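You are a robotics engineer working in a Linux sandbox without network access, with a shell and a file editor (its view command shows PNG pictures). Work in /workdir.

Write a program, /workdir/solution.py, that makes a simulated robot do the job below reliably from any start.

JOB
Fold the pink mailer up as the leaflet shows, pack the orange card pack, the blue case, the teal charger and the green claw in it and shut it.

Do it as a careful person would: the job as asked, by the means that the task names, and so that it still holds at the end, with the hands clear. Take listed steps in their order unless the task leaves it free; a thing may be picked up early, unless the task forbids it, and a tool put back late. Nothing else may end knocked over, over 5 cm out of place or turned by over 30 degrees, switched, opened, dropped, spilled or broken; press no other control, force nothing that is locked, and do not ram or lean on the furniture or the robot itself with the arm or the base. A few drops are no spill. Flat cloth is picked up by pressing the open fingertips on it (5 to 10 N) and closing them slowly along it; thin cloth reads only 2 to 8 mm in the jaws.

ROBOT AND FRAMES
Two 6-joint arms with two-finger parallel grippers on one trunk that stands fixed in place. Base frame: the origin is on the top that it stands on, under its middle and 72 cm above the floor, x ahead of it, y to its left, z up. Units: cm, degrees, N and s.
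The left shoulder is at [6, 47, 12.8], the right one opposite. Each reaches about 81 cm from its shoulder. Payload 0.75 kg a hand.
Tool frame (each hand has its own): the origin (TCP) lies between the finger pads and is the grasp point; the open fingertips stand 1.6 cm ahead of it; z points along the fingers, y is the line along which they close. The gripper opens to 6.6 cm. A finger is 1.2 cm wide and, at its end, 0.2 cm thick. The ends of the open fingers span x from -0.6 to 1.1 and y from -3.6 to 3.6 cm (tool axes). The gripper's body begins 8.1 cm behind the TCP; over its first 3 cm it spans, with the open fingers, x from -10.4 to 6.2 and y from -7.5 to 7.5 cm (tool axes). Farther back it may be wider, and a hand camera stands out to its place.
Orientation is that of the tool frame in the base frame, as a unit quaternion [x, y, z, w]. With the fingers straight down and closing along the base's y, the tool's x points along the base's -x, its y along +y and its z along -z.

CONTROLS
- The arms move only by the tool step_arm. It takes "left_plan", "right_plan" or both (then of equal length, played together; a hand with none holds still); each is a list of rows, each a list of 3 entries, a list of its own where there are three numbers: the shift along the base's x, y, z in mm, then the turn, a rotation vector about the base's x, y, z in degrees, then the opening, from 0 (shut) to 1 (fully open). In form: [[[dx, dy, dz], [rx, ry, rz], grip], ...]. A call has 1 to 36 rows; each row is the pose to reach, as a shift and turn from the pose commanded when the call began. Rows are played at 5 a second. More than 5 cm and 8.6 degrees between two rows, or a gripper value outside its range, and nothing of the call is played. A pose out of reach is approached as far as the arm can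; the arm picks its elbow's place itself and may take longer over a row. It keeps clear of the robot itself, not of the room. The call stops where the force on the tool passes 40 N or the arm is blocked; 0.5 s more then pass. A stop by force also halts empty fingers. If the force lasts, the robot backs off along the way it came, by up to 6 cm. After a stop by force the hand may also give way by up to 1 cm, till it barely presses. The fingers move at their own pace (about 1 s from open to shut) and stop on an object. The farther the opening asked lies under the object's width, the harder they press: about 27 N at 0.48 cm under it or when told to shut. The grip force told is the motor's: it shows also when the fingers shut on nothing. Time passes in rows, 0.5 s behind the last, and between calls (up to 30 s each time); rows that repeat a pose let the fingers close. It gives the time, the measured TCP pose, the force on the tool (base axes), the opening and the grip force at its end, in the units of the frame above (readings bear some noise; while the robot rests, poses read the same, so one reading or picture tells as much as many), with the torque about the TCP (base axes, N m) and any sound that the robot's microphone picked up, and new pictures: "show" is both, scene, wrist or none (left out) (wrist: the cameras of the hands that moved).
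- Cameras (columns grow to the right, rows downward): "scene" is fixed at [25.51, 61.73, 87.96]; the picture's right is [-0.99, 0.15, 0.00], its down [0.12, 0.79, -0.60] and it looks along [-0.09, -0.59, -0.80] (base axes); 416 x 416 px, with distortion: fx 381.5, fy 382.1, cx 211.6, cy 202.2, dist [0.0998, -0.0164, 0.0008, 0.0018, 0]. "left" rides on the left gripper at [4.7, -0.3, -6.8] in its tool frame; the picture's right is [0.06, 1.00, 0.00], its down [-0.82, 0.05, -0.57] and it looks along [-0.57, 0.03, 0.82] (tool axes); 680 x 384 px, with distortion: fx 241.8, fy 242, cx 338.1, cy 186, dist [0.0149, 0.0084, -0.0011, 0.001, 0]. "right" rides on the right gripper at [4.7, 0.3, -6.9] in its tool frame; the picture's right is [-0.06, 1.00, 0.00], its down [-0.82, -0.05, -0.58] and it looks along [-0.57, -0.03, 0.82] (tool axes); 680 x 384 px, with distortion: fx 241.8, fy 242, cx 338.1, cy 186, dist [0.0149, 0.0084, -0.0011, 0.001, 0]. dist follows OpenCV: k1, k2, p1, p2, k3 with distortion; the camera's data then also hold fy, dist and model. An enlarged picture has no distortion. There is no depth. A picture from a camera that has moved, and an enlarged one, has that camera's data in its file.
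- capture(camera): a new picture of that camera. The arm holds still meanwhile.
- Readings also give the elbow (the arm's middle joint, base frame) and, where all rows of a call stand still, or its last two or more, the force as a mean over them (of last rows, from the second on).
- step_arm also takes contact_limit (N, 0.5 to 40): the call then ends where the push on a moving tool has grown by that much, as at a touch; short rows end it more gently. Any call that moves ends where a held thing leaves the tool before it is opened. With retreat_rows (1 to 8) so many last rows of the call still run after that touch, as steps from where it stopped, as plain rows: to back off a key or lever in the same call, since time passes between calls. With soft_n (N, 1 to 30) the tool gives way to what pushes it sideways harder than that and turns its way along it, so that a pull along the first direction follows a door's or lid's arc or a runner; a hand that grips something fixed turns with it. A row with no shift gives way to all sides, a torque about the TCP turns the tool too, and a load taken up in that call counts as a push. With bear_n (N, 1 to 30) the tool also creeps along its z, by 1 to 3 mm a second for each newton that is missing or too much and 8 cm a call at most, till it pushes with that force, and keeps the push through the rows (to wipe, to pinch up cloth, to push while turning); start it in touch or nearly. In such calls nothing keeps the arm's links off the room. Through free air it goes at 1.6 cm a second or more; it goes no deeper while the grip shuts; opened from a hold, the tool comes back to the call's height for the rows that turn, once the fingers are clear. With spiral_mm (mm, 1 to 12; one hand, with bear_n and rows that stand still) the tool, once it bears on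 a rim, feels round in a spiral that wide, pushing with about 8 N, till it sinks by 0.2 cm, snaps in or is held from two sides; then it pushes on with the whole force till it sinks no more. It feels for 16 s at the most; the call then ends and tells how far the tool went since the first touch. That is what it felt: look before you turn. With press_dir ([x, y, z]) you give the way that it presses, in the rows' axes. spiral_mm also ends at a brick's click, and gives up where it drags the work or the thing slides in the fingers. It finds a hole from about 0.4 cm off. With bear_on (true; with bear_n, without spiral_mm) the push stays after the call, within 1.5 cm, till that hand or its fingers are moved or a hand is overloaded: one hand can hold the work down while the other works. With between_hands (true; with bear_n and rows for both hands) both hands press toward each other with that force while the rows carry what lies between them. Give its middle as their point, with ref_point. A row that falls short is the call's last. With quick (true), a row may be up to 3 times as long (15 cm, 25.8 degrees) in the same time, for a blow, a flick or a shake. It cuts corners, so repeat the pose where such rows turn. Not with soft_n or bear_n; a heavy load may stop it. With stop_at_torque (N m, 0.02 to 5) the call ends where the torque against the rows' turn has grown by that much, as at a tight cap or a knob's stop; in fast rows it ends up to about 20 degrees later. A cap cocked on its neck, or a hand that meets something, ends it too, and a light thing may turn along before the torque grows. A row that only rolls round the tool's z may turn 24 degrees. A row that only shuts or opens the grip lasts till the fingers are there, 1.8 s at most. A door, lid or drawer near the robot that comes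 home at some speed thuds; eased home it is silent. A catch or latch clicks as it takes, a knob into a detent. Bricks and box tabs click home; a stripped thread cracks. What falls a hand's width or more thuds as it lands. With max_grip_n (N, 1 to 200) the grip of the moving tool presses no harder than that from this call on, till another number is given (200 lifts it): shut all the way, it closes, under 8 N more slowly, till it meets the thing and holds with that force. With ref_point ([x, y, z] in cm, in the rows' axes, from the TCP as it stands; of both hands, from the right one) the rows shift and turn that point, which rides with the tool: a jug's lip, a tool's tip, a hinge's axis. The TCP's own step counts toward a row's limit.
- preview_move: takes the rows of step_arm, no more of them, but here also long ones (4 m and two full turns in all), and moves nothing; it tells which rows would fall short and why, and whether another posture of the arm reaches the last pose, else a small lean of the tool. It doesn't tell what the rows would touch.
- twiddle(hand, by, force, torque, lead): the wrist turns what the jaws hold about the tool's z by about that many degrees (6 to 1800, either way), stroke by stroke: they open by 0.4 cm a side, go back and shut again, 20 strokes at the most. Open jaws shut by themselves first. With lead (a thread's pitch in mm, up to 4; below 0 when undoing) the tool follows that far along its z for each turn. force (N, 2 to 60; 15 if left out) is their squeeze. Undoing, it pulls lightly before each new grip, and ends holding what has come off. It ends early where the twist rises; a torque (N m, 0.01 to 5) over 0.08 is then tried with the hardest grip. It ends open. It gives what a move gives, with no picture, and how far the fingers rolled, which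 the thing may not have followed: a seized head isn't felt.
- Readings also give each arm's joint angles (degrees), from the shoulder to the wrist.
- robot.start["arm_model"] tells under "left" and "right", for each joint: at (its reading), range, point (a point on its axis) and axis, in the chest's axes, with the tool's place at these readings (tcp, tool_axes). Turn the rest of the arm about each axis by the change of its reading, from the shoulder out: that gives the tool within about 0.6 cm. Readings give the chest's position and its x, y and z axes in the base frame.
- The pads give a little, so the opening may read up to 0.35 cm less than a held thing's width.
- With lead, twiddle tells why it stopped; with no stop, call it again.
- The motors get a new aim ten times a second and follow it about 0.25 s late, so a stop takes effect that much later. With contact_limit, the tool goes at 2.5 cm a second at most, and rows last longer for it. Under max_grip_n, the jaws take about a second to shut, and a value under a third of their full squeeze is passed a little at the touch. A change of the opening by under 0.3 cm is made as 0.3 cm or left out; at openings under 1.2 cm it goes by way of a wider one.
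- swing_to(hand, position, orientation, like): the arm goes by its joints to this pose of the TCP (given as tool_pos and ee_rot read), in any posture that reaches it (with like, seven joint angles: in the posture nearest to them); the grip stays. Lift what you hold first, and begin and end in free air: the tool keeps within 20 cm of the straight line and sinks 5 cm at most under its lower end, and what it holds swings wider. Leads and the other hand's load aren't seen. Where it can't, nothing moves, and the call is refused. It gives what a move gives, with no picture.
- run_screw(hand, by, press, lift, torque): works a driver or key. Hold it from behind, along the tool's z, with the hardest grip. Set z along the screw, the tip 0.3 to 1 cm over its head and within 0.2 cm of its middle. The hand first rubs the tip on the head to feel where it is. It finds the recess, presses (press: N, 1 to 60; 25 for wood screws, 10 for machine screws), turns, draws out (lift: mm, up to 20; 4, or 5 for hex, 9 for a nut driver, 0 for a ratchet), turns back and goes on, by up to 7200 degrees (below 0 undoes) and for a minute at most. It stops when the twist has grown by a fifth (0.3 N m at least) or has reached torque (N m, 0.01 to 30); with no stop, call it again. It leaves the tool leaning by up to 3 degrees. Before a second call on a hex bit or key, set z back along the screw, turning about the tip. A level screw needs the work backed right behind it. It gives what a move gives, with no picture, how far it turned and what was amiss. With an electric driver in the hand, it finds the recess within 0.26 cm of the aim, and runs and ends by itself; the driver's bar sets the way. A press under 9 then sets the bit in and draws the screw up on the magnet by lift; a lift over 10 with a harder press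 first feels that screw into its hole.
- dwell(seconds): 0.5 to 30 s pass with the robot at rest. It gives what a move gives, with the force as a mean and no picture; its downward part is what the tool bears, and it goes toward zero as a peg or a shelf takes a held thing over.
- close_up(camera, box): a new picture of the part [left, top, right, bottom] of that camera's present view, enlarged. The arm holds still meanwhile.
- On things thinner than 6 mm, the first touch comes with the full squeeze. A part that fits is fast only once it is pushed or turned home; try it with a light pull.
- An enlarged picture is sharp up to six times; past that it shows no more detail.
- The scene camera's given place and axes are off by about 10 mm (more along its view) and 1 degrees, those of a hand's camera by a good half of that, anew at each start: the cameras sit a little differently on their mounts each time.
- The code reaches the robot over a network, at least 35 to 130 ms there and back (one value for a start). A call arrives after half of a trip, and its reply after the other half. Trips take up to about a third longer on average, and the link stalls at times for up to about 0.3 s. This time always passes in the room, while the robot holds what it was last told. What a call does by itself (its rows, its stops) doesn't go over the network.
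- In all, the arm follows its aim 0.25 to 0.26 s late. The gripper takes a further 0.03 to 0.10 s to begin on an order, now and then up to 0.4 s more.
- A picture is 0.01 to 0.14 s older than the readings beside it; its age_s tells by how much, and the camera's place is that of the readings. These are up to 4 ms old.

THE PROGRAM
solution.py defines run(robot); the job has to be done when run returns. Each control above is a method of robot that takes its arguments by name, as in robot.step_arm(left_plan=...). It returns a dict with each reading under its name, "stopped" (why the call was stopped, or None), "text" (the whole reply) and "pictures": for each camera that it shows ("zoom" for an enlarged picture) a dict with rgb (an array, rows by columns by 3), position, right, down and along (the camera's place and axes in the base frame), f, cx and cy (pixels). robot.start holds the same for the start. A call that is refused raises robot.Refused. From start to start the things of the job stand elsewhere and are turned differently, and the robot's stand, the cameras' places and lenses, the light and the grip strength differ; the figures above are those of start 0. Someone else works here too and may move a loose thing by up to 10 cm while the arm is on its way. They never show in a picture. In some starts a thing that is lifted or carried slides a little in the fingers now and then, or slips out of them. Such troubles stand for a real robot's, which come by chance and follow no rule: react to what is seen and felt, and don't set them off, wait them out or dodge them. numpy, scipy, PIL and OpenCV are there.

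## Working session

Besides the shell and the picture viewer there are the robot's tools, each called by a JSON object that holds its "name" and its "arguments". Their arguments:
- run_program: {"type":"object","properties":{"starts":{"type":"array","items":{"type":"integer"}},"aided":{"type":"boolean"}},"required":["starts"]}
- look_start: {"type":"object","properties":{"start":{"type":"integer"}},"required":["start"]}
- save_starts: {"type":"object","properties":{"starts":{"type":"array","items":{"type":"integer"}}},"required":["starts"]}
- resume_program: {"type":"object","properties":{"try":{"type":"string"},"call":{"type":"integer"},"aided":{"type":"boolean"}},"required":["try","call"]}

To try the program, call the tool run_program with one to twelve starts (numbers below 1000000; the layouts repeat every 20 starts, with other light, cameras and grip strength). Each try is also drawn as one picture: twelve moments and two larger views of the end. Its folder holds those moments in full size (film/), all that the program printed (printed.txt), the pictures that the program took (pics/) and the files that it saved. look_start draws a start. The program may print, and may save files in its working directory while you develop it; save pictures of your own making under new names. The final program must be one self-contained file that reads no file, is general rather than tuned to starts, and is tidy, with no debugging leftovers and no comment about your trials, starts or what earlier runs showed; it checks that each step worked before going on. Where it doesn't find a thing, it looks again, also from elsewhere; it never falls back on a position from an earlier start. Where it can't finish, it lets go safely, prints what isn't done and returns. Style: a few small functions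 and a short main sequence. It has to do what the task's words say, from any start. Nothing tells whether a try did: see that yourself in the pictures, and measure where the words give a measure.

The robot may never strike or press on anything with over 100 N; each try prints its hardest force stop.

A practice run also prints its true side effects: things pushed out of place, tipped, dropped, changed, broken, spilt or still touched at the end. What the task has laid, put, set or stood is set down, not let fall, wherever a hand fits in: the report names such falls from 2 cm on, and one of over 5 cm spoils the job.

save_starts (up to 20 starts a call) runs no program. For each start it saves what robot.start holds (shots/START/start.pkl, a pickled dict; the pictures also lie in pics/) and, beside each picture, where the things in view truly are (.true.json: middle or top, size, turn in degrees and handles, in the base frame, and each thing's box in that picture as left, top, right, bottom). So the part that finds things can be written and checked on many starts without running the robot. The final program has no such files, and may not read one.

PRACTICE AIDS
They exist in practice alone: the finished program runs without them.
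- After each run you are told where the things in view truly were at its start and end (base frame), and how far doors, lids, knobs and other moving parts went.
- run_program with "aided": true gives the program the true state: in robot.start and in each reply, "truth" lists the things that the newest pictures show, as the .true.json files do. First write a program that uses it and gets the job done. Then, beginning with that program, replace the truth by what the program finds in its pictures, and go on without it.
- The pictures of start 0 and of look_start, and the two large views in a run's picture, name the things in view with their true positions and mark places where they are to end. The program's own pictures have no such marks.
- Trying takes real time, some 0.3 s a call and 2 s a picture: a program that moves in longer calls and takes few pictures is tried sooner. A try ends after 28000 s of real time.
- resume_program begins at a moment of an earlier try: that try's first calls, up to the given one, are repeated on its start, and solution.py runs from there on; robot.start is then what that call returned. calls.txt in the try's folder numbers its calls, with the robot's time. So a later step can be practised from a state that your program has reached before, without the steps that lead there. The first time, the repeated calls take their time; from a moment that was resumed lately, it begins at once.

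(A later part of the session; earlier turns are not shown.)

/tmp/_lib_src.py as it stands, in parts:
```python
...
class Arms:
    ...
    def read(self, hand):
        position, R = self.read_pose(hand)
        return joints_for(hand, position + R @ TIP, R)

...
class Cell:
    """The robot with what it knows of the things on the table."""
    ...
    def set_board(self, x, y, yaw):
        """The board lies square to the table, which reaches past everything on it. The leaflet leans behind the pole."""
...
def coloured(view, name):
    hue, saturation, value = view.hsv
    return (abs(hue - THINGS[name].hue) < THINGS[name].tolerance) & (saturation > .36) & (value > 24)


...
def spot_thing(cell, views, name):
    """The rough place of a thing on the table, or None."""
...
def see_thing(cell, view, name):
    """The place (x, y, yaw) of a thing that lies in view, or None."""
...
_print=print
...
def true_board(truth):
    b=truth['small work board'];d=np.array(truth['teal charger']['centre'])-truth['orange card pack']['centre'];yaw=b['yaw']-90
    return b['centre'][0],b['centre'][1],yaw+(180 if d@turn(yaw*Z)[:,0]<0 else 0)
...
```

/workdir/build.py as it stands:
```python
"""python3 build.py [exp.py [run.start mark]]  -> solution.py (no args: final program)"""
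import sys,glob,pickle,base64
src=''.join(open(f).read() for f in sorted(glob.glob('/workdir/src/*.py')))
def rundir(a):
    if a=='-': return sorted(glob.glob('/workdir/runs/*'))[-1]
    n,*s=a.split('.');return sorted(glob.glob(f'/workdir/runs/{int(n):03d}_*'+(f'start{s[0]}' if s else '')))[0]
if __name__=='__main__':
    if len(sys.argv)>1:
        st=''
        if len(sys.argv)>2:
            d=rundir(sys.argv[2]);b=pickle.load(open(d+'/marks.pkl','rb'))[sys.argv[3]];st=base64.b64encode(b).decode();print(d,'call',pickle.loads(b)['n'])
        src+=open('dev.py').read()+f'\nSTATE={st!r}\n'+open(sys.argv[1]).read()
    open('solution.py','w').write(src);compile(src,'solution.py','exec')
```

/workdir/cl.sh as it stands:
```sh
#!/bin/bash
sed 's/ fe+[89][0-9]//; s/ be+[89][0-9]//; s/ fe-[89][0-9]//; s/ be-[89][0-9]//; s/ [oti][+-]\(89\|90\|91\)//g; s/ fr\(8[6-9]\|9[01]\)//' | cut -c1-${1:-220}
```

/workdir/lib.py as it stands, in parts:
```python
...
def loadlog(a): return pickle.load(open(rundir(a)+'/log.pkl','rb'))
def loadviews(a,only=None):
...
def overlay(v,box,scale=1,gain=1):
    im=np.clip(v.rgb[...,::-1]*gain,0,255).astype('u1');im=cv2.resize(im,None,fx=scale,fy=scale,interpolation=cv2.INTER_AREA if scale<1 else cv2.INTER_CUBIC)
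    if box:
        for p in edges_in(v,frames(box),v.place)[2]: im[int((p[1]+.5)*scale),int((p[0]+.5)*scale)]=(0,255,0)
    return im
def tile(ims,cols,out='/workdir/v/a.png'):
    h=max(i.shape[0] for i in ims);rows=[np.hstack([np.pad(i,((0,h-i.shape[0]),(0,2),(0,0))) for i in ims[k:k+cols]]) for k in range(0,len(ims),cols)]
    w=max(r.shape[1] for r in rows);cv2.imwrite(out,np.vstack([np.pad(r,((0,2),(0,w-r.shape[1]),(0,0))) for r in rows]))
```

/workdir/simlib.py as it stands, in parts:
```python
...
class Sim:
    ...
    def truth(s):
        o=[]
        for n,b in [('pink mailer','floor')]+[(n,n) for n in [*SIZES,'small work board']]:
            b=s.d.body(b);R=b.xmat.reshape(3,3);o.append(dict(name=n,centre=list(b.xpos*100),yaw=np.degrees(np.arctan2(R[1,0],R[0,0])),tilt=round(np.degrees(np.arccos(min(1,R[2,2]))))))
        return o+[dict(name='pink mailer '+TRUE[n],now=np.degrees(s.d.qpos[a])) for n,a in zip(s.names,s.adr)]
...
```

```bash
cd /workdir; python3 no.py 41.24 380; cat t12.py; cat > t13.py <<'E'
exec(open('lib.py').read())
for r,lo,hi in (('41.27',456,480),):
    for e in loadlog(r):
        if lo<=e['n']<=hi: _print(e['n'],e['call'],list(e['pictures']),e.get('right_tool_pos'),e.get('right_finger_gap'),e.get('stopped'))
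E
python3 t13.py
```

```text
41.24  L384 P1.18r1,5 L402 ba=91 o-=89? t-=90(84) i-=90?
402 LOCKING A SIDE: S(14,-22,-291)r L413 P0.04l3,17 L427 o+=16? i+=7 S(10,-12,-291)r L438 P0.48l3,116 L456 o+=89 t+=90 i+=90(85)
456 ORANGE CARD PACK: S(18,0,-232)r L469 P0.01l4, L485 {o -4.3 0.6 1.3 89 t0}
485 BLUE CASE: P0.02l2, <493 stopped in row 33 (left hand): the held thin> L504 P0.13l2, L524 {o -6.3 0.8 1.3 85 t0|b 6.1 1.1 1.3 92 t0}
524 TEAL CHARGER: put r 37 7 tilt32 P0.07l2, L557 E-0.0,-0.4,-1 {o -6.3 0.8 1.3 86 t0|b 6.4 1.1 1.3 93 t0|t -2.0 1.6 1.4 176 t0}
557 GREEN CLAW: <564 the green claw could not be picked up> L575 <581 the green claw could not be picked up> L592 E-0.0,-0.4,-1 <599 the green claw could not be picked up> L610 E-0.0,-0.4,-1 <616 the green claw could not be picked up> L627 E-0.0,-0.4,-1 <633 the green claw could not be picked up> L644 E-0.0,-0.4,-1 <651 the green claw could not be picked up> L662 E-0.0,-0.4,-1 <669 the green claw could not be picked up> L680 E-0.0,-0.4,-1 <680 packing the green claw did not work. Not don>
exec(open('lib.py').read())
V=loadviews('40.10');c=Cell.__new__(Cell);c.set_board(*true_board(V[-1].truth))
for v in V:
    if v.e['n']>560: break
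    c.box=v.e['box'];o=f"{v.e['n']} {v.camera[0]}"
    for n in THINGS:
        f=see_thing(c,v,n);t=v.truth.get(n)
        o+=f' | {n[0]} '+('IN ' if lies_inside(c,v,n) else '')+('-' if f is None else '%.1f %.1f g%.1f'%(*(f[:2]-t['centre'][:2]),ground(c,f)))
    if v.camera!='right': print(o)
456 capture ['right'] None None None
457 step_arm [] [31.83, -47.48, 25.28] 6.59 None
458 capture ['left'] None None None
459 step_arm [] [31.83, -47.48, 25.29] 6.59 None
460 step_arm [] [52.82, 0.87, 11.62] 6.59 None
461 capture ['right'] None None None
462 step_arm [] [52.85, 0.99, 11.62] 6.59 None
463 step_arm [] [52.85, 1.0, 11.64] 6.59 None
464 step_arm [] [50.48, -0.96, 17.9] 6.59 None
465 step_arm [] [50.46, -0.97, 17.91] 6.59 None
466 step_arm [] [50.45, -0.98, 17.92] 6.59 None
467 swing_to [] [50.43, -0.98, 17.94] 6.59 None
468 swing_to [] [50.35, -1.15, 18.06] 6.59 None
469 step_arm [] [32.34, -47.47, 25.25] 6.59 None
470 step_arm [] [32.02, -47.6, 25.21] 6.59 None
471 close_up ['zoom'] None None None
472 capture ['left'] None None None
473 capture ['right'] None None None
474 step_arm [] [32.0, -47.6, 25.2] 6.59 None
475 capture ['left'] None None None
476 step_arm [] [31.97, -47.61, 25.2] 6.59 None
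477 step_arm [] [52.58, 1.17, 11.84] 6.59 None
478 capture ['right'] None None None
479 step_arm [] [52.63, 1.27, 11.87] 6.59 None
480 step_arm [] [52.64, 1.42, 12.25] 6.59 None
```

```bash
cd /workdir; cat > t13.py <<'E'
exec(open('lib.py').read())
ims=[]
for r,ns,name in (('41.27',(458,461),'teal charger'),('41.24',(559,560,561,562,563),'green claw')):
    V=loadviews(r,ns);c=Cell.__new__(Cell);c.set_board(*true_board(V[-1].truth))
    for v in V:
        c.box=v.e['box'];t=v.truth[name]
        _print(r,v.e['n'],v.camera,see_thing(c,v,name),spot_thing(c,[v],name),t['centre'],t['yaw'])
        im=overlay(v,None);m=coloured(v,name);im[cv2.morphologyEx(np.uint8(m),cv2.MORPH_GRADIENT,np.ones((2,2)))>0]=(0,0,255);ims.append(im)
tile(ims,2)
E
python3 t13.py
```

```text
41.27 458 left [53.37  1.39 40.79] [52.5  2.   2. ] [52.6, 0.8, 1.7] 128.0
41.27 461 right [ 54.63   3.15 126.28] [54.   2.5  2. ] [52.6, 0.8, 1.7] 128.0
41.24 560 left [46.49  2.96 55.48] [47.5  3.   2. ] [46.2, 4.0, 2.3] 50.0
41.24 563 right [ 45.6    5.54 158.67] [47.5  5.   2. ] [46.2, 4.0, 2.3] 50.0
```

View /workdir/v/a.png

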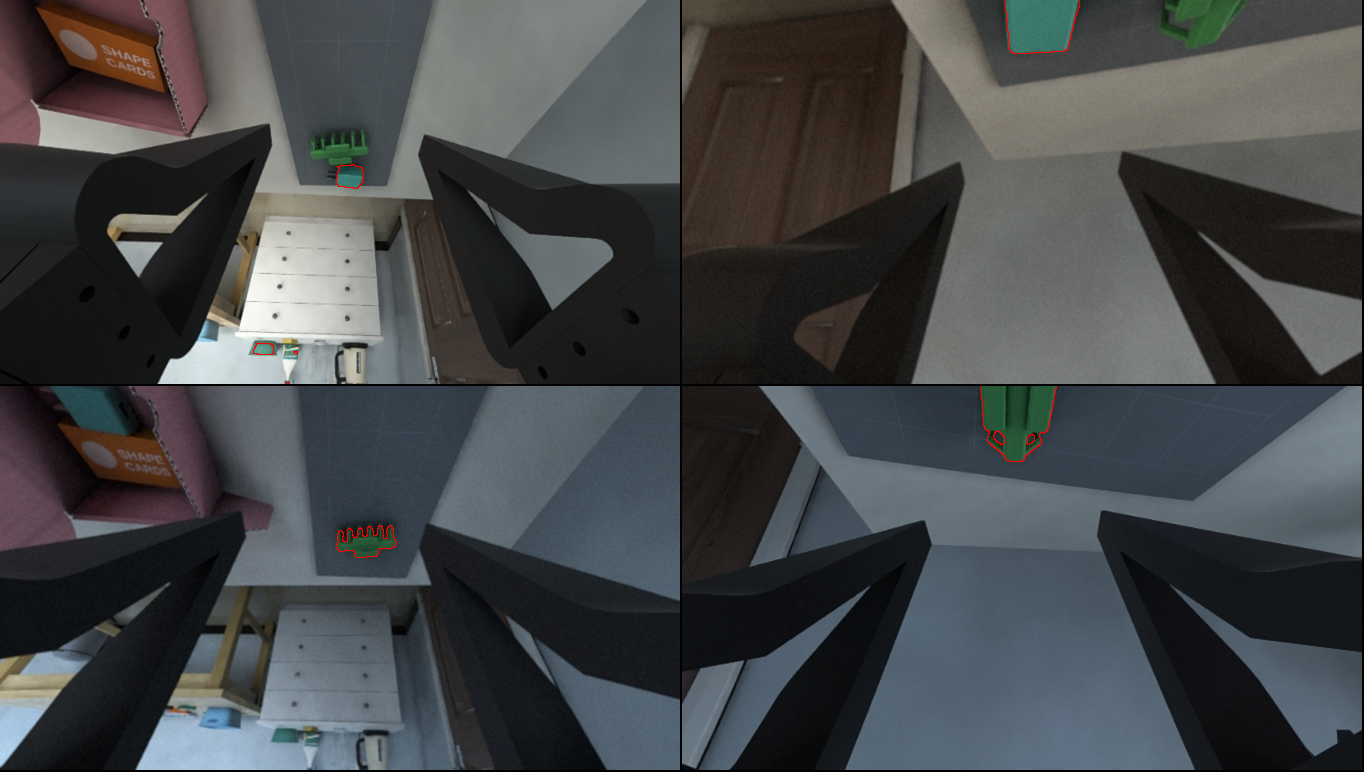

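```bash
cd /workdir; python3 no.py 41.22; python3 no.py 41.39; cat an6.py
```

```text
41.22  S64(19,-8,117) E0.2,0.0,-0
64 FRONT: S(22,-8,147)lr~-2.4 L75(22,-8,142) P0.09l2,167 L88 fr=21
88 FRONT: P0.24l2,214 L110 fr=87 fe+=-1(-13) fe-=-4(-13)
110 BACK EAR-: P0.08r1,161 L123 be-=22
123 BACK EAR-: P0.03r0,121 L145 be-=91
145 BACK EAR+: S(24,-2,181)l L156 P0.10r0,153 L171 be+=21
171 BACK EAR+: S(22,4,191)l L182 P0.04r2,110 <187 a pose is out of reach> L198 fe+=-11 P0.09r2,113 <203 a pose is out of reach> L214 S(23,5,192)l L225 S(23,5,192)l L236 P0.81r4,126 L258 be+=104(94)
258 BACK: S(22,-4,222)l L269 P0.01r0,8 L291 ba=36
291 FRONT EAR-: P0.34l3,0 L314 fe-=90
314 FRONT EAR+: S(24,-14,112)r L325 P0.05l0,3 L347 fe+=94
347 LOCKING A SIDE: S(16,-14,232)r L358 P0.04l3,22 L372 be+=97(91) o-=16? P0.68l5,3 L390 ba=84? o-=90 t-=90(70) i-=90(107) P0.01l1, L404(16,-12,232) t-=90(80) i-=91(99)
404 LOCKING A SIDE: S(22,-10,292)r L415 P0.07r0,109 L429 o+=16? S(14,-8,410)r L439 S(16,-8,419)r L449 P0.25l3,116 L467 o+=49? t+=55 i+=55 P0.27l3,116 <478 stopped in row 25 (right hand): the force on> L489 t+=44(26) i+=46(65) S(13,-9,419)r L500(13,-9,416) P0.41l3,116 <510 stopped in row 4 (left hand): the held thing> L521 t+=53(31) i+=54(76) S(15,-3,426)r L532 P0.62l5,116 <543 stopped in row 24 (right hand): the force on> L554(14,-5,424) t+=47(19) P1.10l3,116 <565 stopped in row 9 (right hand): the force on > L576 P0.86l3,116 <587 stopped in row 9 (right hand): the force on > L598(13,-8,423) S(22,-4,583)l L609(22,-4,581) P0.98r4,122 L627 t+=52(30) <627 locking a side did not work. Not done: fold >
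41.39  S63(13,-28,59) E0.5,-0.0,0
63 FRONT: S(12,-24,89)lr L75(12,-25,83) P0.37r3,199 L88 P0.45r3,199 L102(10,-25,80) S(12,-24,100)lr L115(11,-25,95) P0.38r3,199 L128 fr=30(22)
128 FRONT: S(18,-26,94)r <133 stopped in row 3 (right hand): the force on > L144(11,-25,94) S(19,-25,94)r L155(17,-24,93) S(15,-29,93)r L166 S(17,-27,92)r L177 P0.39r5,311 L199 fr=89 fe+=0(-26) fe-=0(-26)
199 BACK EAR+: S(22,-24,51)r~0.6 L210 P0.14l3,136 L224 P0.14l3,136 L239 be+=24
239 BACK EAR+: S(18,-10,150)r~-0.3 L250 P0.11r4,159 L273 be+=92
273 BACK EAR-: P0.12r1,157 L286 P0.09r1,157 L299 P0.11r1,157 L312 P0.17r1,157 L325 be-=21
325 BACK EAR-: P0.15r10,117 L347 be-=90
347 BACK: S(40,-4,228)r~0.5 L358 P0.70r0,11 L380 ba=36
380 FRONT EAR+: P0.32r0,3 L402 fe+=93
402 FRONT EAR-: S(18,-10,137)r~0.2 L413(19,-10,143) P0.27r0,4 G417 L436 fe-=90
436 LOCKING A SIDE: S(16,-10,164)l L448 P0.08r1,122 L462 o-=15? S(38,-10,233)r L473 P0.54l5,3 L491 ba=91? o-=89? t-=90(83) i-=90(97)
491 LOCKING A SIDE: S(8,-22,73)r#12 L502(10,-21,86) P0.45l3,17 L516 P0.43l3,17 L530 o+=14? i+=7(14) S(18,-8,-34)r L541 P1.12r2,116 L560 o+=50? t+=51(32) i+=52(70) S(12,-10,-145)r#12~-0.2 <566 stopped in row 14 (right hand): the force on> L577(15,-11,-69) S(11,-11,-139)r~0.5 L588 P0.60r5,116 L607 P0.59r5,116 L626 P0.59r5,116 L644 P0.77r3,116 L662 <662 locking a side did not work. Not done: fold >
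exec(open('lib.py').read())
def tabs(r,lo,hi,s):
    T={}
    for e in loadlog(r):
        T.update({t['name']:t for t in e.get('truth',[])})
        if lo<=e['n']<=hi and 'clock' in e:
            b=true_box(T,e['box']);R,sh=frame_of(shaped(b),'inner'+SIDE[s]);p=R@[24.08*s,3.5,.15]+sh
            print(e['n'],[b[k+SIDE[s]] for k in('outer','top','inner','front ear','back ear')],b['front'],b['back'],'tab',np.round(p[[0,2]],3).tolist(),e.get('heard',''))
if __name__=='__main__' and len(sys.argv)>1: tabs(sys.argv[1],int(sys.argv[2]),int(sys.argv[3]),int(sys.argv[4]))
```

```bash
cd /workdir; for a in "41.22 lrt 450 467" "41.24 lrt 439 456" "41.27 lrt 393 410" "41.39 lrt 542 560"; do echo $a; python3 sh.py $a | ./cl.sh 200; done; cat > t13.py <<'E'
exec(open('lib.py').read())
ims=[]
for r,ns in (('41.22',(447,465,466,467)),('41.39',(539,558,559,560))):
    for v in loadviews(r,ns):
        _print(v.e['n'],v.camera,v.rgb.shape);ims.append(overlay(v,None,384/len(v.rgb),1.3))
tile([ims[i] for i in (0,1,2,4,5,7)],3)
E
python3 t13.py
```

```text
41.22 lrt 450 467
455 laso l  |l 9.7 -1.3 7.9 e -1.0 -0.0 6.4 F -2 -4 9 g6.3|r -5.4 -0.0 0.3 e -0.1 0.0 -0.0 F 3 1 21 g0.0 t+29 i+23 t-80 i-99 M15.6 -7.9 419
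456 laso l  |l 10.3 -1.4 2.4 e -0.4 -0.1 0.9 F -10 -10 2 g1.5|r -5.4 -0.1 0.3 e -0.1 0.0 -0.0 F 2 -0 22 g0.0 t+75 i+96 t-80 i-99 M15.6 -7.9 419
457 laso l  |l 10.3 -1.4 2.4 e -0.4 -0.1 0.9 F -8 -9 1 g1.5|r -5.4 -0.1 0.3 e -0.1 -0.0 -0.0 F 1 1 21 g0.0 t+74 i+98 t-80 i-99 M15.6 -7.9 419
458 laso l  |l 10.4 -1.4 2.4 e -0.3 -0.1 0.9 F -8 -9 1 g1.4|r -5.4 -0.1 0.3 e -0.1 -0.0 -0.0 F 2 1 22 g0.0 t+73 i+99 t-80 i-99 M15.6 -7.9 419
459 laso l  |l 10.4 -1.4 2.4 e -0.3 -0.1 0.9 F -2 -1 19 g1.4|r -5.4 -0.1 0.3 e -0.1 -0.0 -0.0 F 2 0 20 g0.0 t+73 i+100 t-80 i-99 M15.6 -7.9 419
460 laso l  |l 10.3 -1.0 1.3 e -0.4 0.2 -0.2 F -7 -4 9 g1.6|r -5.4 -0.1 0.3 e -0.1 -0.0 -0.0 F 1 1 21 g0.0 t+73 i+100 t-80 i-99 M15.6 -7.9 419
461 laso l  |l 10.4 -1.2 10.7 e -0.1 0.1 0.1 F 2 2 -8 g0.0|r -5.4 -0.1 0.3 e -0.1 -0.0 -0.0 F 2 0 22 g0.0 ba87 t+52 i+59 t-80 i-99 M15.6 -7.9 419
41.24 lrt 439 456
444 laso l  |l 9.1 -1.1 8.1 e -1.0 -0.1 6.6 F 1 0 6 g6.1|r -6.1 0.3 0.2 e -0.3 0.1 -0.1 F 3 0 17 g0.0 t+30 i+22 t-84 i-95 M10.1 -11.8 -291
445 laso l  |l 10.3 -1.3 2.4 e 0.1 -0.3 0.9 F -5 -5 2 g0.8|r -6.1 0.3 0.2 e -0.4 0.1 -0.1 F 3 0 20 g0.0 t+69 i+111 t-84 i-95 M10.1 -11.9 -291
446 laso l  |l 10.3 -1.3 2.4 e 0.1 -0.3 0.9 F -3 -4 1 g0.8|r -6.1 0.3 0.2 e -0.4 0.1 -0.1 F 1 -0 19 g0.0 t+69 i+111 t-84 i-95 M10.1 -11.9 -291
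447 laso l  |l 10.3 -1.3 2.4 e 0.1 -0.3 0.9 F -4 -5 0 g0.8|r -6.1 0.3 0.2 e -0.4 0.1 -0.1 F 0 0 19 g0.0 t+69 i+111 t-84 i-95 M10.1 -11.9 -291
448 laso l  |l 10.3 -1.3 2.4 e 0.0 -0.3 0.9 F -8 -7 22 g0.8|r -6.1 0.3 0.2 e -0.4 0.1 -0.1 F 2 1 17 g0.0 t+70 i+111 t-84 i-95 M10.1 -11.9 -291
449 laso l  |l 10.3 -0.8 0.9 e 0.1 0.2 -0.6 F 3 4 5 g1.0|r -6.1 0.3 0.2 e -0.4 0.1 -0.1 F 2 0 16 g0.0 t+82 i+98 t-84 i-95 M10.1 -11.9 -291 heard: click, click
450 laso l  |l 10.1 -0.9 10.4 e 0.1 -0.0 -0.2 F -0 -1 -6 g0.0|r -6.1 0.3 0.2 e -0.4 0.1 -0.1 F 1 -1 17 g0.0 ba90 t+94 i+85 t-84 i-95 M10.1 -11.9 -291
41.27 lrt 393 410
398 laso l  |l 9.7 -0.8 7.8 e -1.0 -0.0 6.3 F 0 -2 7 g6.3|r -5.4 0.3 0.3 e -0.1 0.1 -0.1 F 5 1 17 g0.0 t+30 i+21 t-88 M11.7 -10.1 63
399 laso l  |l 10.5 -1.1 2.6 e -0.3 -0.3 1.1 F -7 -6 4 g1.2|r -5.4 0.3 0.3 e -0.1 0.1 -0.1 F 2 -1 19 g0.0 t+70 i+104 t-88 i-92 M11.7 -10.2 63
400 laso l  |l 10.5 -1.1 2.6 e -0.2 -0.3 1.1 F -6 -7 3 g1.1|r -5.4 0.3 0.3 e -0.1 0.1 -0.0 F 3 -1 20 g0.0 t+69 i+108 t-88 i-92 M11.7 -10.2 63
401 laso l  |l 10.6 -0.9 2.6 e -0.1 -0.3 1.1 F -3 -4 -1 g0.8|r -5.4 0.2 0.3 e -0.1 0.1 -0.0 F 3 1 19 g0.0 t+70 i+110 t-88 i-92 M11.7 -10.2 62
402 laso l  |l 10.6 -0.9 2.6 e -0.1 -0.4 1.1 F -11 -10 23 g0.8|r -5.4 0.2 0.3 e -0.1 0.1 -0.0 F 5 1 18 g0.0 t+71 i+110 t-88 i-92 M11.7 -10.2 62
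403 laso l  |l 10.7 -0.5 1.3 e -0.0 0.1 -0.2 F -6 -4 8 g0.9|r -5.4 0.2 0.3 e -0.1 0.1 -0.0 F 5 -0 18 g0.0 t+83 i+97 t-88 i-92 M11.7 -10.2 62 heard: click, click
404 laso l  |l 10.4 -0.5 10.5 e -0.1 0.1 -0.1 F 1 0 -7 g0.0|r -5.4 0.2 0.3 e -0.1 0.1 -0.0 F 4 -0 18 g0.0 ba89 t-88 i-92 M11.7 -10.2 62
41.39 lrt 542 560
547 laso r  |l -5.1 0.3 0.2 e 0.1 0.1 -0.1 F 3 -1 19 g0.0|r 9.8 0.1 7.7 e -1.1 0.8 6.2 F 1 -1 7 g6.4 t+20 i+42 t-83 i-97 M17.7 -7.6 -35
548 laso r  |l -5.1 0.3 0.2 e 0.1 0.1 -0.1 F 0 -1 18 g0.0|r 10.9 -0.5 1.5 e 0.1 0.1 0.0 F 1 9 -8 g0.8 t+56 i+123 t-83 i-97 M17.7 -7.6 -35
549 laso r  |l -5.1 0.3 0.2 e 0.1 0.1 -0.1 F 1 -2 17 g0.0|r 10.9 -0.5 1.5 e 0.1 0.1 0.0 F -0 10 -8 g0.8 t+58 i+122 t-83 i-97 M17.7 -7.6 -35
550 laso r  |l -5.1 0.3 0.2 e 0.1 0.1 -0.1 F 2 -3 17 g0.0|r 10.9 -0.6 1.5 e 0.1 0.1 0.0 F -0 9 -8 g0.8 t+58 i+121 t-83 i-97 M17.7 -7.6 -35
551 laso r  |l -5.1 0.3 0.2 e 0.1 0.1 -0.2 F 1 -2 17 g0.0|r 10.9 -0.6 1.5 e 0.1 0.1 0.0 F -1 13 15 g0.8 t+59 i+121 t-83 i-97 M17.7 -7.6 -35
552 laso r  |l -5.1 0.3 0.2 e 0.1 0.1 -0.1 F 1 -2 18 g0.0|r 10.9 -1.4 0.6 e 0.1 -0.8 -0.9 F 1 5 5 g0.9 t+60 i+120 t-83 i-97 M17.7 -7.6 -35
553 laso r  |l -5.0 0.4 0.2 e 0.1 0.1 -0.1 F 1 -1 18 g0.0|r 10.5 -2.0 10.3 e -0.2 0.2 0.0 F 1 2 -8 g0.0 ba89 t+32 i+70 t-82 i-97 M17.6 -7.6 -35
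447 scene (416, 416, 3)
465 scene (416, 416, 3)
466 left (384, 680, 3)
467 right (384, 680, 3)
539 scene (416, 416, 3)
558 scene (416, 416, 3)
559 left (384, 680, 3)
560 right (384, 680, 3)
```

```bash
cd /workdir; for a in "41.28 rt 384 391" "41.28 lt 452 459" "41.27 rt 346 353" "41.24 rt 390 397" "41.22 lt 378 399" "41.39 lt 479 486"; do echo $a; python3 sh.py $a | ./cl.sh 200 | sed 's/laso . //; s/ M[-0-9. ]*//'; done; cat simlib.py
```

```text
41.28 rt 384 391
384  |r 9.6 0.7 8.0 e -1.0 0.6 6.5 F 1 2 8 g6.0 t+39 i+13
385  |r 10.4 0.1 2.2 e -0.1 0.4 0.7 F -4 6 1 g0.9 t+70 i+110
386  |r 10.4 0.1 2.2 e -0.1 0.4 0.7 F -5 8 0 g0.8 t+70 i+110
387  |r 10.4 0.1 2.2 e -0.1 0.4 0.7 F -5 8 -0 g0.8 t+70 i+110
388  |r 10.5 0.2 2.2 e -0.1 0.3 0.7 F -4 8 17 g0.9 t+72 i+108
389  |r 10.5 0.4 2.2 e -0.1 0.3 0.7 F -3 6 18 g0.9 t+76 i+105
390  |r 10.3 -1.6 10.3 e -0.1 0.0 0.0 F 1 0 -8 g0.0heard: click, click
41.28 lt 452 459
452  |l -9.4 -0.6 8.0 e 1.1 0.1 6.5 F -0 -1 7 g6.2 t-36 i-14
453  |l -10.2 -0.7 2.6 e 0.4 -0.1 1.1 F 0 0 1 g1.2 t-70 i-105
454  |l -10.5 -0.8 2.6 e 0.2 -0.2 1.1 F 2 -2 0 g0.8 t-70 i-110
455  |l -10.5 -0.8 2.6 e 0.2 -0.2 1.1 F 2 -2 1 g0.8 t-70 i-110
456  |l -10.5 -0.8 2.5 e 0.2 -0.2 1.0 F 6 -4 23 g0.9 t-78 i-102
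457  |l -10.5 -0.8 2.4 e 0.2 -0.2 0.9 F -1 -1 22 g0.9 t-81 i-99heard: click, click
458  |l -10.3 -0.4 10.8 e 0.2 0.2 0.2 F 1 -2 -6 g0.0 t-82 i-97
41.27 rt 346 353
346  |r -9.5 -0.8 8.2 e 1.0 0.4 6.7 F -2 -2 6 g6.0 t-35 i-13
347  |r -10.3 -1.3 2.3 e 0.2 -0.2 0.8 F 2 -6 0 g0.9 t-71 i-110
348  |r -10.3 -1.3 2.3 e 0.2 -0.2 0.8 F 2 -7 -0 g0.8 t-71 i-109
349  |r -10.3 -1.3 2.3 e 0.2 -0.2 0.8 F 1 -7 -0 g0.8 t-71 i-109
350  |r -10.3 -1.3 2.2 e 0.2 -0.2 0.7 F -1 2 19 g0.9 t-74 i-106
351  |r -10.3 -1.3 2.1 e 0.2 -0.2 0.6 F 3 -6 24 g0.9 t-80 i-100heard: click, click
352  |r -10.4 -2.0 10.7 e -0.1 -0.0 0.2 F 1 -0 -6 g0.0 t-88
41.24 rt 390 397
390  |r -9.6 -0.0 8.1 e 1.1 0.3 6.6 F -2 -3 9 g6.1 t-32 i-20
391  |r -10.7 -0.2 2.4 e 0.1 -0.3 0.9 F 1 -8 3 g0.8 t-69 i-111 fe--74
392  |r -10.7 -0.2 2.4 e 0.1 -0.3 0.9 F 2 -8 2 g0.8 t-69 i-111 fe--74
393  |r -10.7 -0.2 2.4 e 0.1 -0.3 0.9 F 1 -8 1 g0.8 t-69 i-111 fe--74
394  |r -10.7 -0.2 2.4 e 0.1 -0.3 0.9 F -2 -4 23 g0.8 t-70 i-111 fe--74
395  |r -10.7 -0.2 2.3 e 0.1 -0.2 0.8 F 1 -1 25 g0.8 t-73 i-107 fe--74
396  |r -10.8 -0.8 10.5 e -0.1 -0.0 -0.0 F 1 1 -8 g0.0 t-84 i-95heard: click, click
41.22 lt 378 399
378  |l -9.8 0.3 7.8 e 1.0 0.7 6.3 F -4 -5 5 g6.3 t-35 i-20
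379  |l -10.3 -0.3 2.5 e 0.3 0.5 1.0 F 6 9 -2 g1.6 t-76 i-94
380  |l -10.4 -0.3 2.5 e 0.3 0.5 1.0 F 6 8 -2 g1.6 t-76 i-95
381  |l -10.4 -0.3 2.5 e 0.3 0.5 1.0 F 6 7 -2 g1.5 t-75 i-96
382  |l -10.4 -0.2 2.5 e 0.3 0.4 1.0 F 11 11 19 g1.5 t-74 i-98
383  |l -10.2 -0.8 1.1 e 0.2 -0.3 -0.4 F 8 6 10 g1.7 t-74 i-98
384  |l -10.5 -2.2 10.2 e -0.2 0.0 -0.1 F -1 -0 -7 g0.0 t-70 i-107
394  |l -10.6 -0.7 1.5 e -0.2 0.1 0.0 F -0 -2 7 g0.8 ba84 t-70 i-110
395  |l -10.6 -0.7 1.5 e -0.2 0.1 0.0 F 1 -2 7 g0.8 ba84 t-70 i-110
396  |l -10.6 -0.7 1.5 e -0.2 0.1 0.0 F 1 -1 6 g0.8 ba84 t-70 i-110
397  |l -10.6 -0.7 1.5 e -0.2 0.1 0.0 F 9 12 16 g0.8 ba84 t-70 i-110
398  |l -10.6 -0.9 0.7 e -0.5 -0.4 -0.8 F 2 1 8 g0.9 ba84 t-74 i-106
399  |l -9.2 -1.4 10.7 e 0.0 -0.2 0.2 F -2 -2 -8 g0.0 ba86 t-80 i-99heard: click, click
41.39 lt 479 486
479  |l -9.8 -0.2 8.0 e 1.0 0.6 6.5 F -2 -3 6 g6.1 t-36 i-14
480  |l -10.8 -0.6 2.5 e 0.1 0.3 1.0 F -1 -5 -6 g0.8 t-70 i-110
481  |l -10.8 -0.6 2.5 e 0.1 0.3 1.0 F 0 -2 -3 g0.8 t-70 i-110
482  |l -10.8 -0.6 2.6 e 0.1 0.3 1.1 F 2 1 -2 g0.8 t-70 i-110
483  |l -10.7 -0.6 2.5 e 0.2 0.3 1.0 F 2 8 19 g0.8 t-70 i-110
484  |l -10.7 -0.6 2.5 e 0.2 0.3 1.0 F 1 5 17 g0.8 t-71 i-110
485  |l -10.5 -2.6 10.1 e 0.1 -0.1 -0.2 F 5 21 0 g0.0 t-83 i-97heard: click, click
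"""my own MuJoCo model of the cell, with the robot's API (no pictures; truth in each reply)"""
import mujoco,os
def _v(a): return ' '.join('%.6g'%x for x in np.ravel(a))
CREASE={'front':21,'back':21,'lid':19.4,'tuck':18.4,'outer':13.3,'top':12.8,'inner':12.8,'front ear':5.8,'back ear':5.8,'wing':12}
SIZES={'orange card pack':(8.5,5.2,2),'blue case':(10.5,3.9,2),'green claw':(8,3.7,3.5),'teal charger':(3.4,4.2,2.2)}
class Sim:
    class Refused(Exception): pass
    DEAD=2;TORQUE=.008;KEEP=.545;YIELD=np.radians(13);RANGE=(-100,178)
    def __init__(s,start,box=None):
        s.start=pickle.load(open(f'/workdir/shots/{start%20}/start.pkl','rb'))
        T={t['name']:t for c in('scene','left','right') for t in json.load(open(f'/workdir/shots/{start%20}/pics/000_{c}.true.json'))['things']}
        box=box or true_box(T);meshes=[]
        def mesh(name,pts,extra): meshes.append(f'<mesh name="{name}" vertex="{_v(np.array(pts)/100)}"/>');return f'<geom name="{name}" type="mesh" mesh="{name}" {extra}/>'
        def cube(name,lo,hi,extra): lo,hi=np.minimum(lo,hi),np.maximum(lo,hi);return f'<geom name="{name}" type="box" pos="{_v((lo+hi)/200)}" size="{_v((hi-lo)/200)}" {extra}/>'
        def panel(n):
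            p=PANELS[n];c='class="card"';o=p.outline
            if n=='floor':
                g='<freejoint name="floor"/>'+cube(n,(-9.92,-6.66,0),(9.92,6.66,.3),c)
                for sx in(1,-1):
                    g+=cube(f'floor.e{sx}',(sx*10.37,-6.66,0),(sx*10.84,6.66,.3),c)+''.join(cube(f'floor.{sx}{a}',(sx*9.92,a,0),(sx*10.37,b,.3),c) for a,b in((-6.66,-4.87),(-2.15,2.15),(4.87,6.66)))
            else:
                g=f'<joint name="{n}" pos="{_v(p.crease/100)}" axis="{_v(np.cross(p.outward,Z))}" range="{_v(s.RANGE)}" damping="{CREASE[n.strip("+-")]*.0002}" armature="2e-5"/>'
                if 'inner' in n:
                    sx=p.outward[0];o=o[abs(o[:,1])>5];g+=''.join(cube(f'{n}.tab{t}',(sx*23.7,t*2.5,.03),(sx*24.08,t*4.5,.27),c) for t in(1,-1))
                g+=mesh(n,[(x,y,z) for x,y in o for z in(0,.3)],c)
            pos=f'pos="{box["x"]/100} {box["y"]/100} 0" euler="0 0 {box["yaw"]}"' if n=='floor' else ''
            return f'<body name="{n}" {pos}>{g}'+''.join(panel(k) for k,q in PANELS.items() if q.parent==n)+'</body>'
        def arm(h):
            x='';pos=SHOULDER[h];c=f'class="{h}"'
            for i in range(6):
                x+=f'<body pos="{_v(pos/100)}" gravcomp="1"><inertial pos="0 0 0" mass=".3" diaginertia="1e-3 1e-3 1e-3"/><joint name="{h}{i}" axis="{_v(AXES[i])}" damping="{STIFFNESS[i]*.08}" armature="{STIFFNESS[i]*5e-4}" frictionloss="{(LAG[i]+4*LAG_PER_LOAD[i])*STIFFNESS[i]}" solreffriction=".004 1" solimpfriction=".99 .99 .001"/>'
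                if i in(1,2): x+=f'<geom name="{h} arm.{i}" type="capsule" fromto="0 0 0 {_v(LINKS[i]/100)}" size=".03" {c}/>'
                pos=LINKS[i]
            x+=f'<body pos="{_v(TIP/100)}" gravcomp="1">'+cube(h+' rail',(-2.2,-7.5,-11.5),(1.8,7.5,-9),c)+cube(h+' cam',(3.6,-1,-10.3),(5.9,1,-8),c)+cube(h+' block',(-10.7,-2.6,-15),(-2,2.6,-10.8),c)+cube(h+' motor',(-2.8,-3,-22),(2.3,3,-11),c)
            for t in(1,-1):
                pts=[(a,t*b,z) for z,xs,ys in((0,(-.6,.6),(0,.18)),(-5.6,(-2.8,2.2),(.45,2.4)),(-6.7,(-3.2,2.5),(.55,2.5)),(-8.8,(-2,1.6),(.6,2.5))) for a in xs for b in ys]
                x+=f'<body gravcomp="1"><inertial pos="0 0 0" mass=".08" diaginertia="1e-4 1e-4 1e-4"/><joint name="{h}f{t}" type="slide" axis="0 {t} 0" range="0 .033" damping="200" armature="1"/>'+mesh(f'{h} finger{"AB"[t<0]}',pts,c)+'</body>'
            return x+'</body>'*7
        if box.get('packed'):
            for n,x in zip(SIZES,(-5.9,6.6,2.4,-1.5)): T[n]=dict(centre=turn(box['yaw']*Z)@[x,.3,.3+SIZES[n][2]/2]+[box['x'],box['y'],0],yaw=box['yaw']+90*(n[0]!='t'))
        things=''.join(f'<body name="{n}" pos="{_v(np.array(T[n]["centre"])/100)}" euler="0 0 {T[n]["yaw"]}"><freejoint/><geom name="{n}" type="box" size="{_v(np.array(z)/200)}" mass="{.2 if "board" in n else .04}" rgba="{c} 1"/></body>' for (n,z),c in zip({**SIZES,'small work board':(16,32,.6)}.items(),('1 .5 0','0 .3 1','0 .7 0','0 .7 .7','.3 .3 .35')))
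        b=T['small work board'];Rb=turn((b['yaw']-90)*Z);cb=np.array(b['centre'])*[1,1,0]
        body=f'<geom name="table" type="box" size=".4 .8 .01" pos="{_v((cb+Rb@[-19+19*(start%20==19),-30,-1])/100)}" euler="0 0 {b["yaw"]-90}" rgba=".8 .8 .8 1"/><geom name="pole" type="cylinder" size=".048 .04" pos="0 0 .046"/><geom name="pole.2" type="cylinder" size=".016 .3" pos="0 0 .35" group="3"/>'+panel('floor')+arm(LEFT)+arm(RIGHT)+things
        act=''.join(f'<position joint="{h}{i}" kp="{STIFFNESS[i]}"/>' for h in HANDS for i in range(6))+''.join(f'<position joint="{h}f{t}" kp="11000" forcerange="-27 27"/>' for h in HANDS for t in(1,-1))
        s.m=m=mujoco.MjModel.from_xml_string(f'''<mujoco><option timestep=".002" cone="elliptic" impratio="10" integrator="implicitfast"><flag multiccd="enable"/></option>
<default><geom friction=".4" solref=".005 1" solimp=".97 .995 .001"/><default class="card"><geom density="160" rgba=".9 .5 .6 1"/></default>
<default class="left"><geom friction="1" contype="2" conaffinity="5" rgba=".25 .25 .5 1" density="100"/></default><default class="right"><geom friction="1" contype="4" conaffinity="3" rgba=".25 .45 .25 1" density="100"/></default></default>
<asset>{"".join(meshes)}</asset><worldbody>{body}</worldbody><actuator>{act}</actuator><equality>{"".join(f'<joint joint1="{h}f1" joint2="{h}f-1" solref=".005 1"/>' for h in HANDS)}</equality></mujoco>''')
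        s.d=d=mujoco.MjData(m);s.names=list(PANELS)[1:];J=[m.joint(n) for n in s.names];s.jid=[j.id for j in J];s.adr=[j.qposadr[0] for j in J]
        s.M=np.array([CREASE[n.strip('+-')] for n in s.names])*s.TORQUE;d.qpos[s.adr]=np.radians([box[n] for n in s.names]);s.rest=d.qpos[s.adr].copy();s.top=np.where(s.rest>.02,s.rest/.62+.09,0)
        s.qa={h:[m.joint(f'{h}{i}').qposadr[0] for i in range(6)] for h in HANDS};s.cmd={};s.grip={h:1 for h in HANDS};s.latched=set();s.film=[];s.touch={};s.shoot=None
        for k,h in enumerate(HANDS):
            s.cmd[h]=np.array(s.start[h+'_tool_pos']),Rotation.from_quat(s.start[h+'_ee_rot']).as_matrix();d.qpos[s.qa[h]]=d.ctrl[6*k:6*k+6]=s.ik(h,*s.cmd[h])
            for t in(1,-1): d.joint(f'{h}f{t}').qpos=.033
        d.ctrl[12:]=.033;mujoco.mj_forward(m,d);s.start['truth']=s.truth()
    def ik(s,h,p,R):
        q=joints_for(h,p+R@TIP,R);pts,ax,_=chain(h,q);W=(8.8,pts[2],2),(5.9,pts[4],4),(8.8,(pts[4]+pts[5])/2,6)
        if leeway(q)<-4: s.touch['LIMIT '+h]=np.degrees(q).round()
        return q+SAG*sum(-w/100*np.cross(ax,at-pts)[:,2]*(np.arange(6)<j) for w,at,j in W)
    def creases(s):
        a=s.d.qpos[s.adr];s.top=np.maximum(s.top,abs(a));g=np.where(a>=s.rest,1,-1);dead=np.radians(s.DEAD);q=a*g;r=s.rest*g;D=np.radians
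        lim=lambda f:np.where(q>0,np.maximum(0,np.minimum(f*(q-D(5)),q-D(14))),q-dead)
        r=np.where(q>0,np.maximum(r,np.minimum(lim(.47),q-.53*s.top)),r);r+=np.maximum(0,lim(.62)-r)*.02/3*((q>0)|(q-r>D(12)));s.rest=r*g
        k=s.M/np.maximum(.53*s.top,s.YIELD);rest=s.rest.copy()
        for n in '+-':
            i=[s.names.index(w+n) for w in('outer','top','inner')]
            if n not in s.latched and abs(np.degrees(a[i].sum())-270)<3 and abs(np.degrees(a[i])-90).max()<12: s.latched.add(n);s.touch['click'+n]=0
            if n in s.latched: rest[i]=np.pi/2;k[i]=3
        s.m.jnt_stiffness[s.jid]=k;s.m.qpos_spring[s.adr]=rest
    def advance(s,goal,T):
        m,d=s.m,s.d;a=d.ctrl[:12].copy();n=round(T/.02);f=np.zeros(6);hard=False
        for i in range(n):
            d.ctrl[:12]=a+(goal-a)*(i+1)/n
            want=np.repeat([s.grip[h]*.033 if s.grip[h]>0 else -.0024 for h in HANDS],2);d.ctrl[12:]+=np.clip(want-d.ctrl[12:],-.0007,.0007)
            s.creases();mujoco.mj_step(m,d,10)
            if i%3==0:
                tot={}
                for j in range(d.ncon):
                    g=sorted(m.geom(int(x)).name.split('.')[0] for x in d.contact[j].geom)
                    if any(x.startswith(('left','right','pole','leaflet')) for x in g) or ('small work board' in g and any(x in PANELS for x in g)):
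                        mujoco.mj_contactForce(m,d,j,f);tot['/'.join(g)]=tot.get('/'.join(g),0)+f[0]
                for k,v in tot.items():
                    if v>.2: s.touch[k]=max(s.touch.get(k,0),round(v))
                    hard|=v>85
        if s.shoot and d.time>=s.shoot[0]: s.shoot[0]=d.time+s.shoot[1];s.film.append(s.render(*s.shoot[2:]))
        return hard
    def truth(s):
        o=[]
        for n,b in [('pink mailer','floor')]+[(n,n) for n in [*SIZES,'small work board']]:
            b=s.d.body(b);R=b.xmat.reshape(3,3);o.append(dict(name=n,centre=list(b.xpos*100),yaw=np.degrees(np.arctan2(R[1,0],R[0,0])),tilt=round(np.degrees(np.arccos(min(1,R[2,2]))))))
        return o+[dict(name='pink mailer '+TRUE[n],now=np.degrees(s.d.qpos[a])) for n,a in zip(s.names,s.adr)]
    def reply(s,stopped=None):
        r=dict(heard='click, click' if any('click' in k for k in s.touch) else None,stopped=stopped,clock=s.d.time,truth=s.truth(),text='sound '+' '.join(f'{k}:{v}' for k,v in s.touch.items()).replace('left ','L').replace('right ','R').replace('finger','f') if s.touch else '');s.touch={}
        for h in HANDS:
            pts,_,R=chain(h,s.d.qpos[s.qa[h]]);r.update({h+'_tool_pos':pts[5],h+'_ee_rot':Rotation.from_matrix(R).as_quat(),h+'_finger_gap':200*s.d.joint(h+'f1').qpos[0],h+'_wrist_force':0*Z,h+'_joint angles':[0]*7,h+'_grasp_force':max(0,-s.d.actuator_force[12+2*HANDS.index(h)])})
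        return r
    def step_arm(s,**kw):
        plans={h:kw[h+'_plan'] for h in HANDS if h+'_plan' in kw};base=dict(s.cmd);goal=s.d.ctrl[:12].copy()
        for rows in zip(*plans.values()):
            for h,(p,r,g) in zip(plans,rows):
                s.cmd[h]=base[h][0]+np.array(p)/10,turn(r)@base[h][1];k=HANDS.index(h);goal[6*k:6*k+6]=s.ik(h,*s.cmd[h]);s.grip[h]=g
            if s.advance(goal,.2): return s.reply('force')
        s.advance(goal,.4);return s.reply()
    def swing_to(s,hand,position,orientation,like): return s.step_arm(**{hand+'_plan':[[10*(position-s.cmd[hand][0]),turn_of(Rotation.from_quat(orientation).as_matrix()@s.cmd[hand][1].T),s.grip[hand]]]})
    def dwell(s,seconds): s.advance(s.d.ctrl[:12].copy(),seconds);return s.reply()
    def render(s,at,az,el,size,n=260):
        """view of the point `at` of the box frame"""
        b=s.d.body('floor');Rb=turn(s.truth()[0]['yaw']*Z);c=b.xpos*[1,1,0]+Rb@at/100;w=Rb@[cos(az)*cos(el),sin(az)*cos(el),sin(el)];u=unit(np.cross(Z,w));v=np.cross(u,w)
        t=np.linspace(-.5,.5,n)*size/100;rays=unit(-w+u*t[None,:,None]+v*t[:,None,None]).reshape(-1,3);g=np.zeros(n*n,'i4');dist=np.zeros(n*n);nr=np.zeros(n*n*3)
        mujoco.mj_multiRay(s.m,s.d,c+w,rays.ravel(),np.array([1,0,0,0,0,0],'u1'),1,-1,g,dist,nr,n*n,5)
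        sh=.45+.55*abs(nr.reshape(-1,3)@unit(w+.6*Z+.5*u));im=(s.m.geom_rgba[g,2::-1]*sh[:,None]*255*(g>=0)[:,None]).reshape(n,n,3);g=s.m.geom_bodyid[g].reshape(n,n)
        im[1:,1:][(g[1:,1:]!=g[:-1,1:])|(g[1:,1:]!=g[1:,:-1])]*=.5;im=im.astype('u1');cv2.putText(im,'%.1f'%s.d.time,(2,12),0,.4,(0,255,255));return im
    def record(s,every,*view): s.shoot=[0,every,np.array(view[0],float),*view[1:]] if every else None
```

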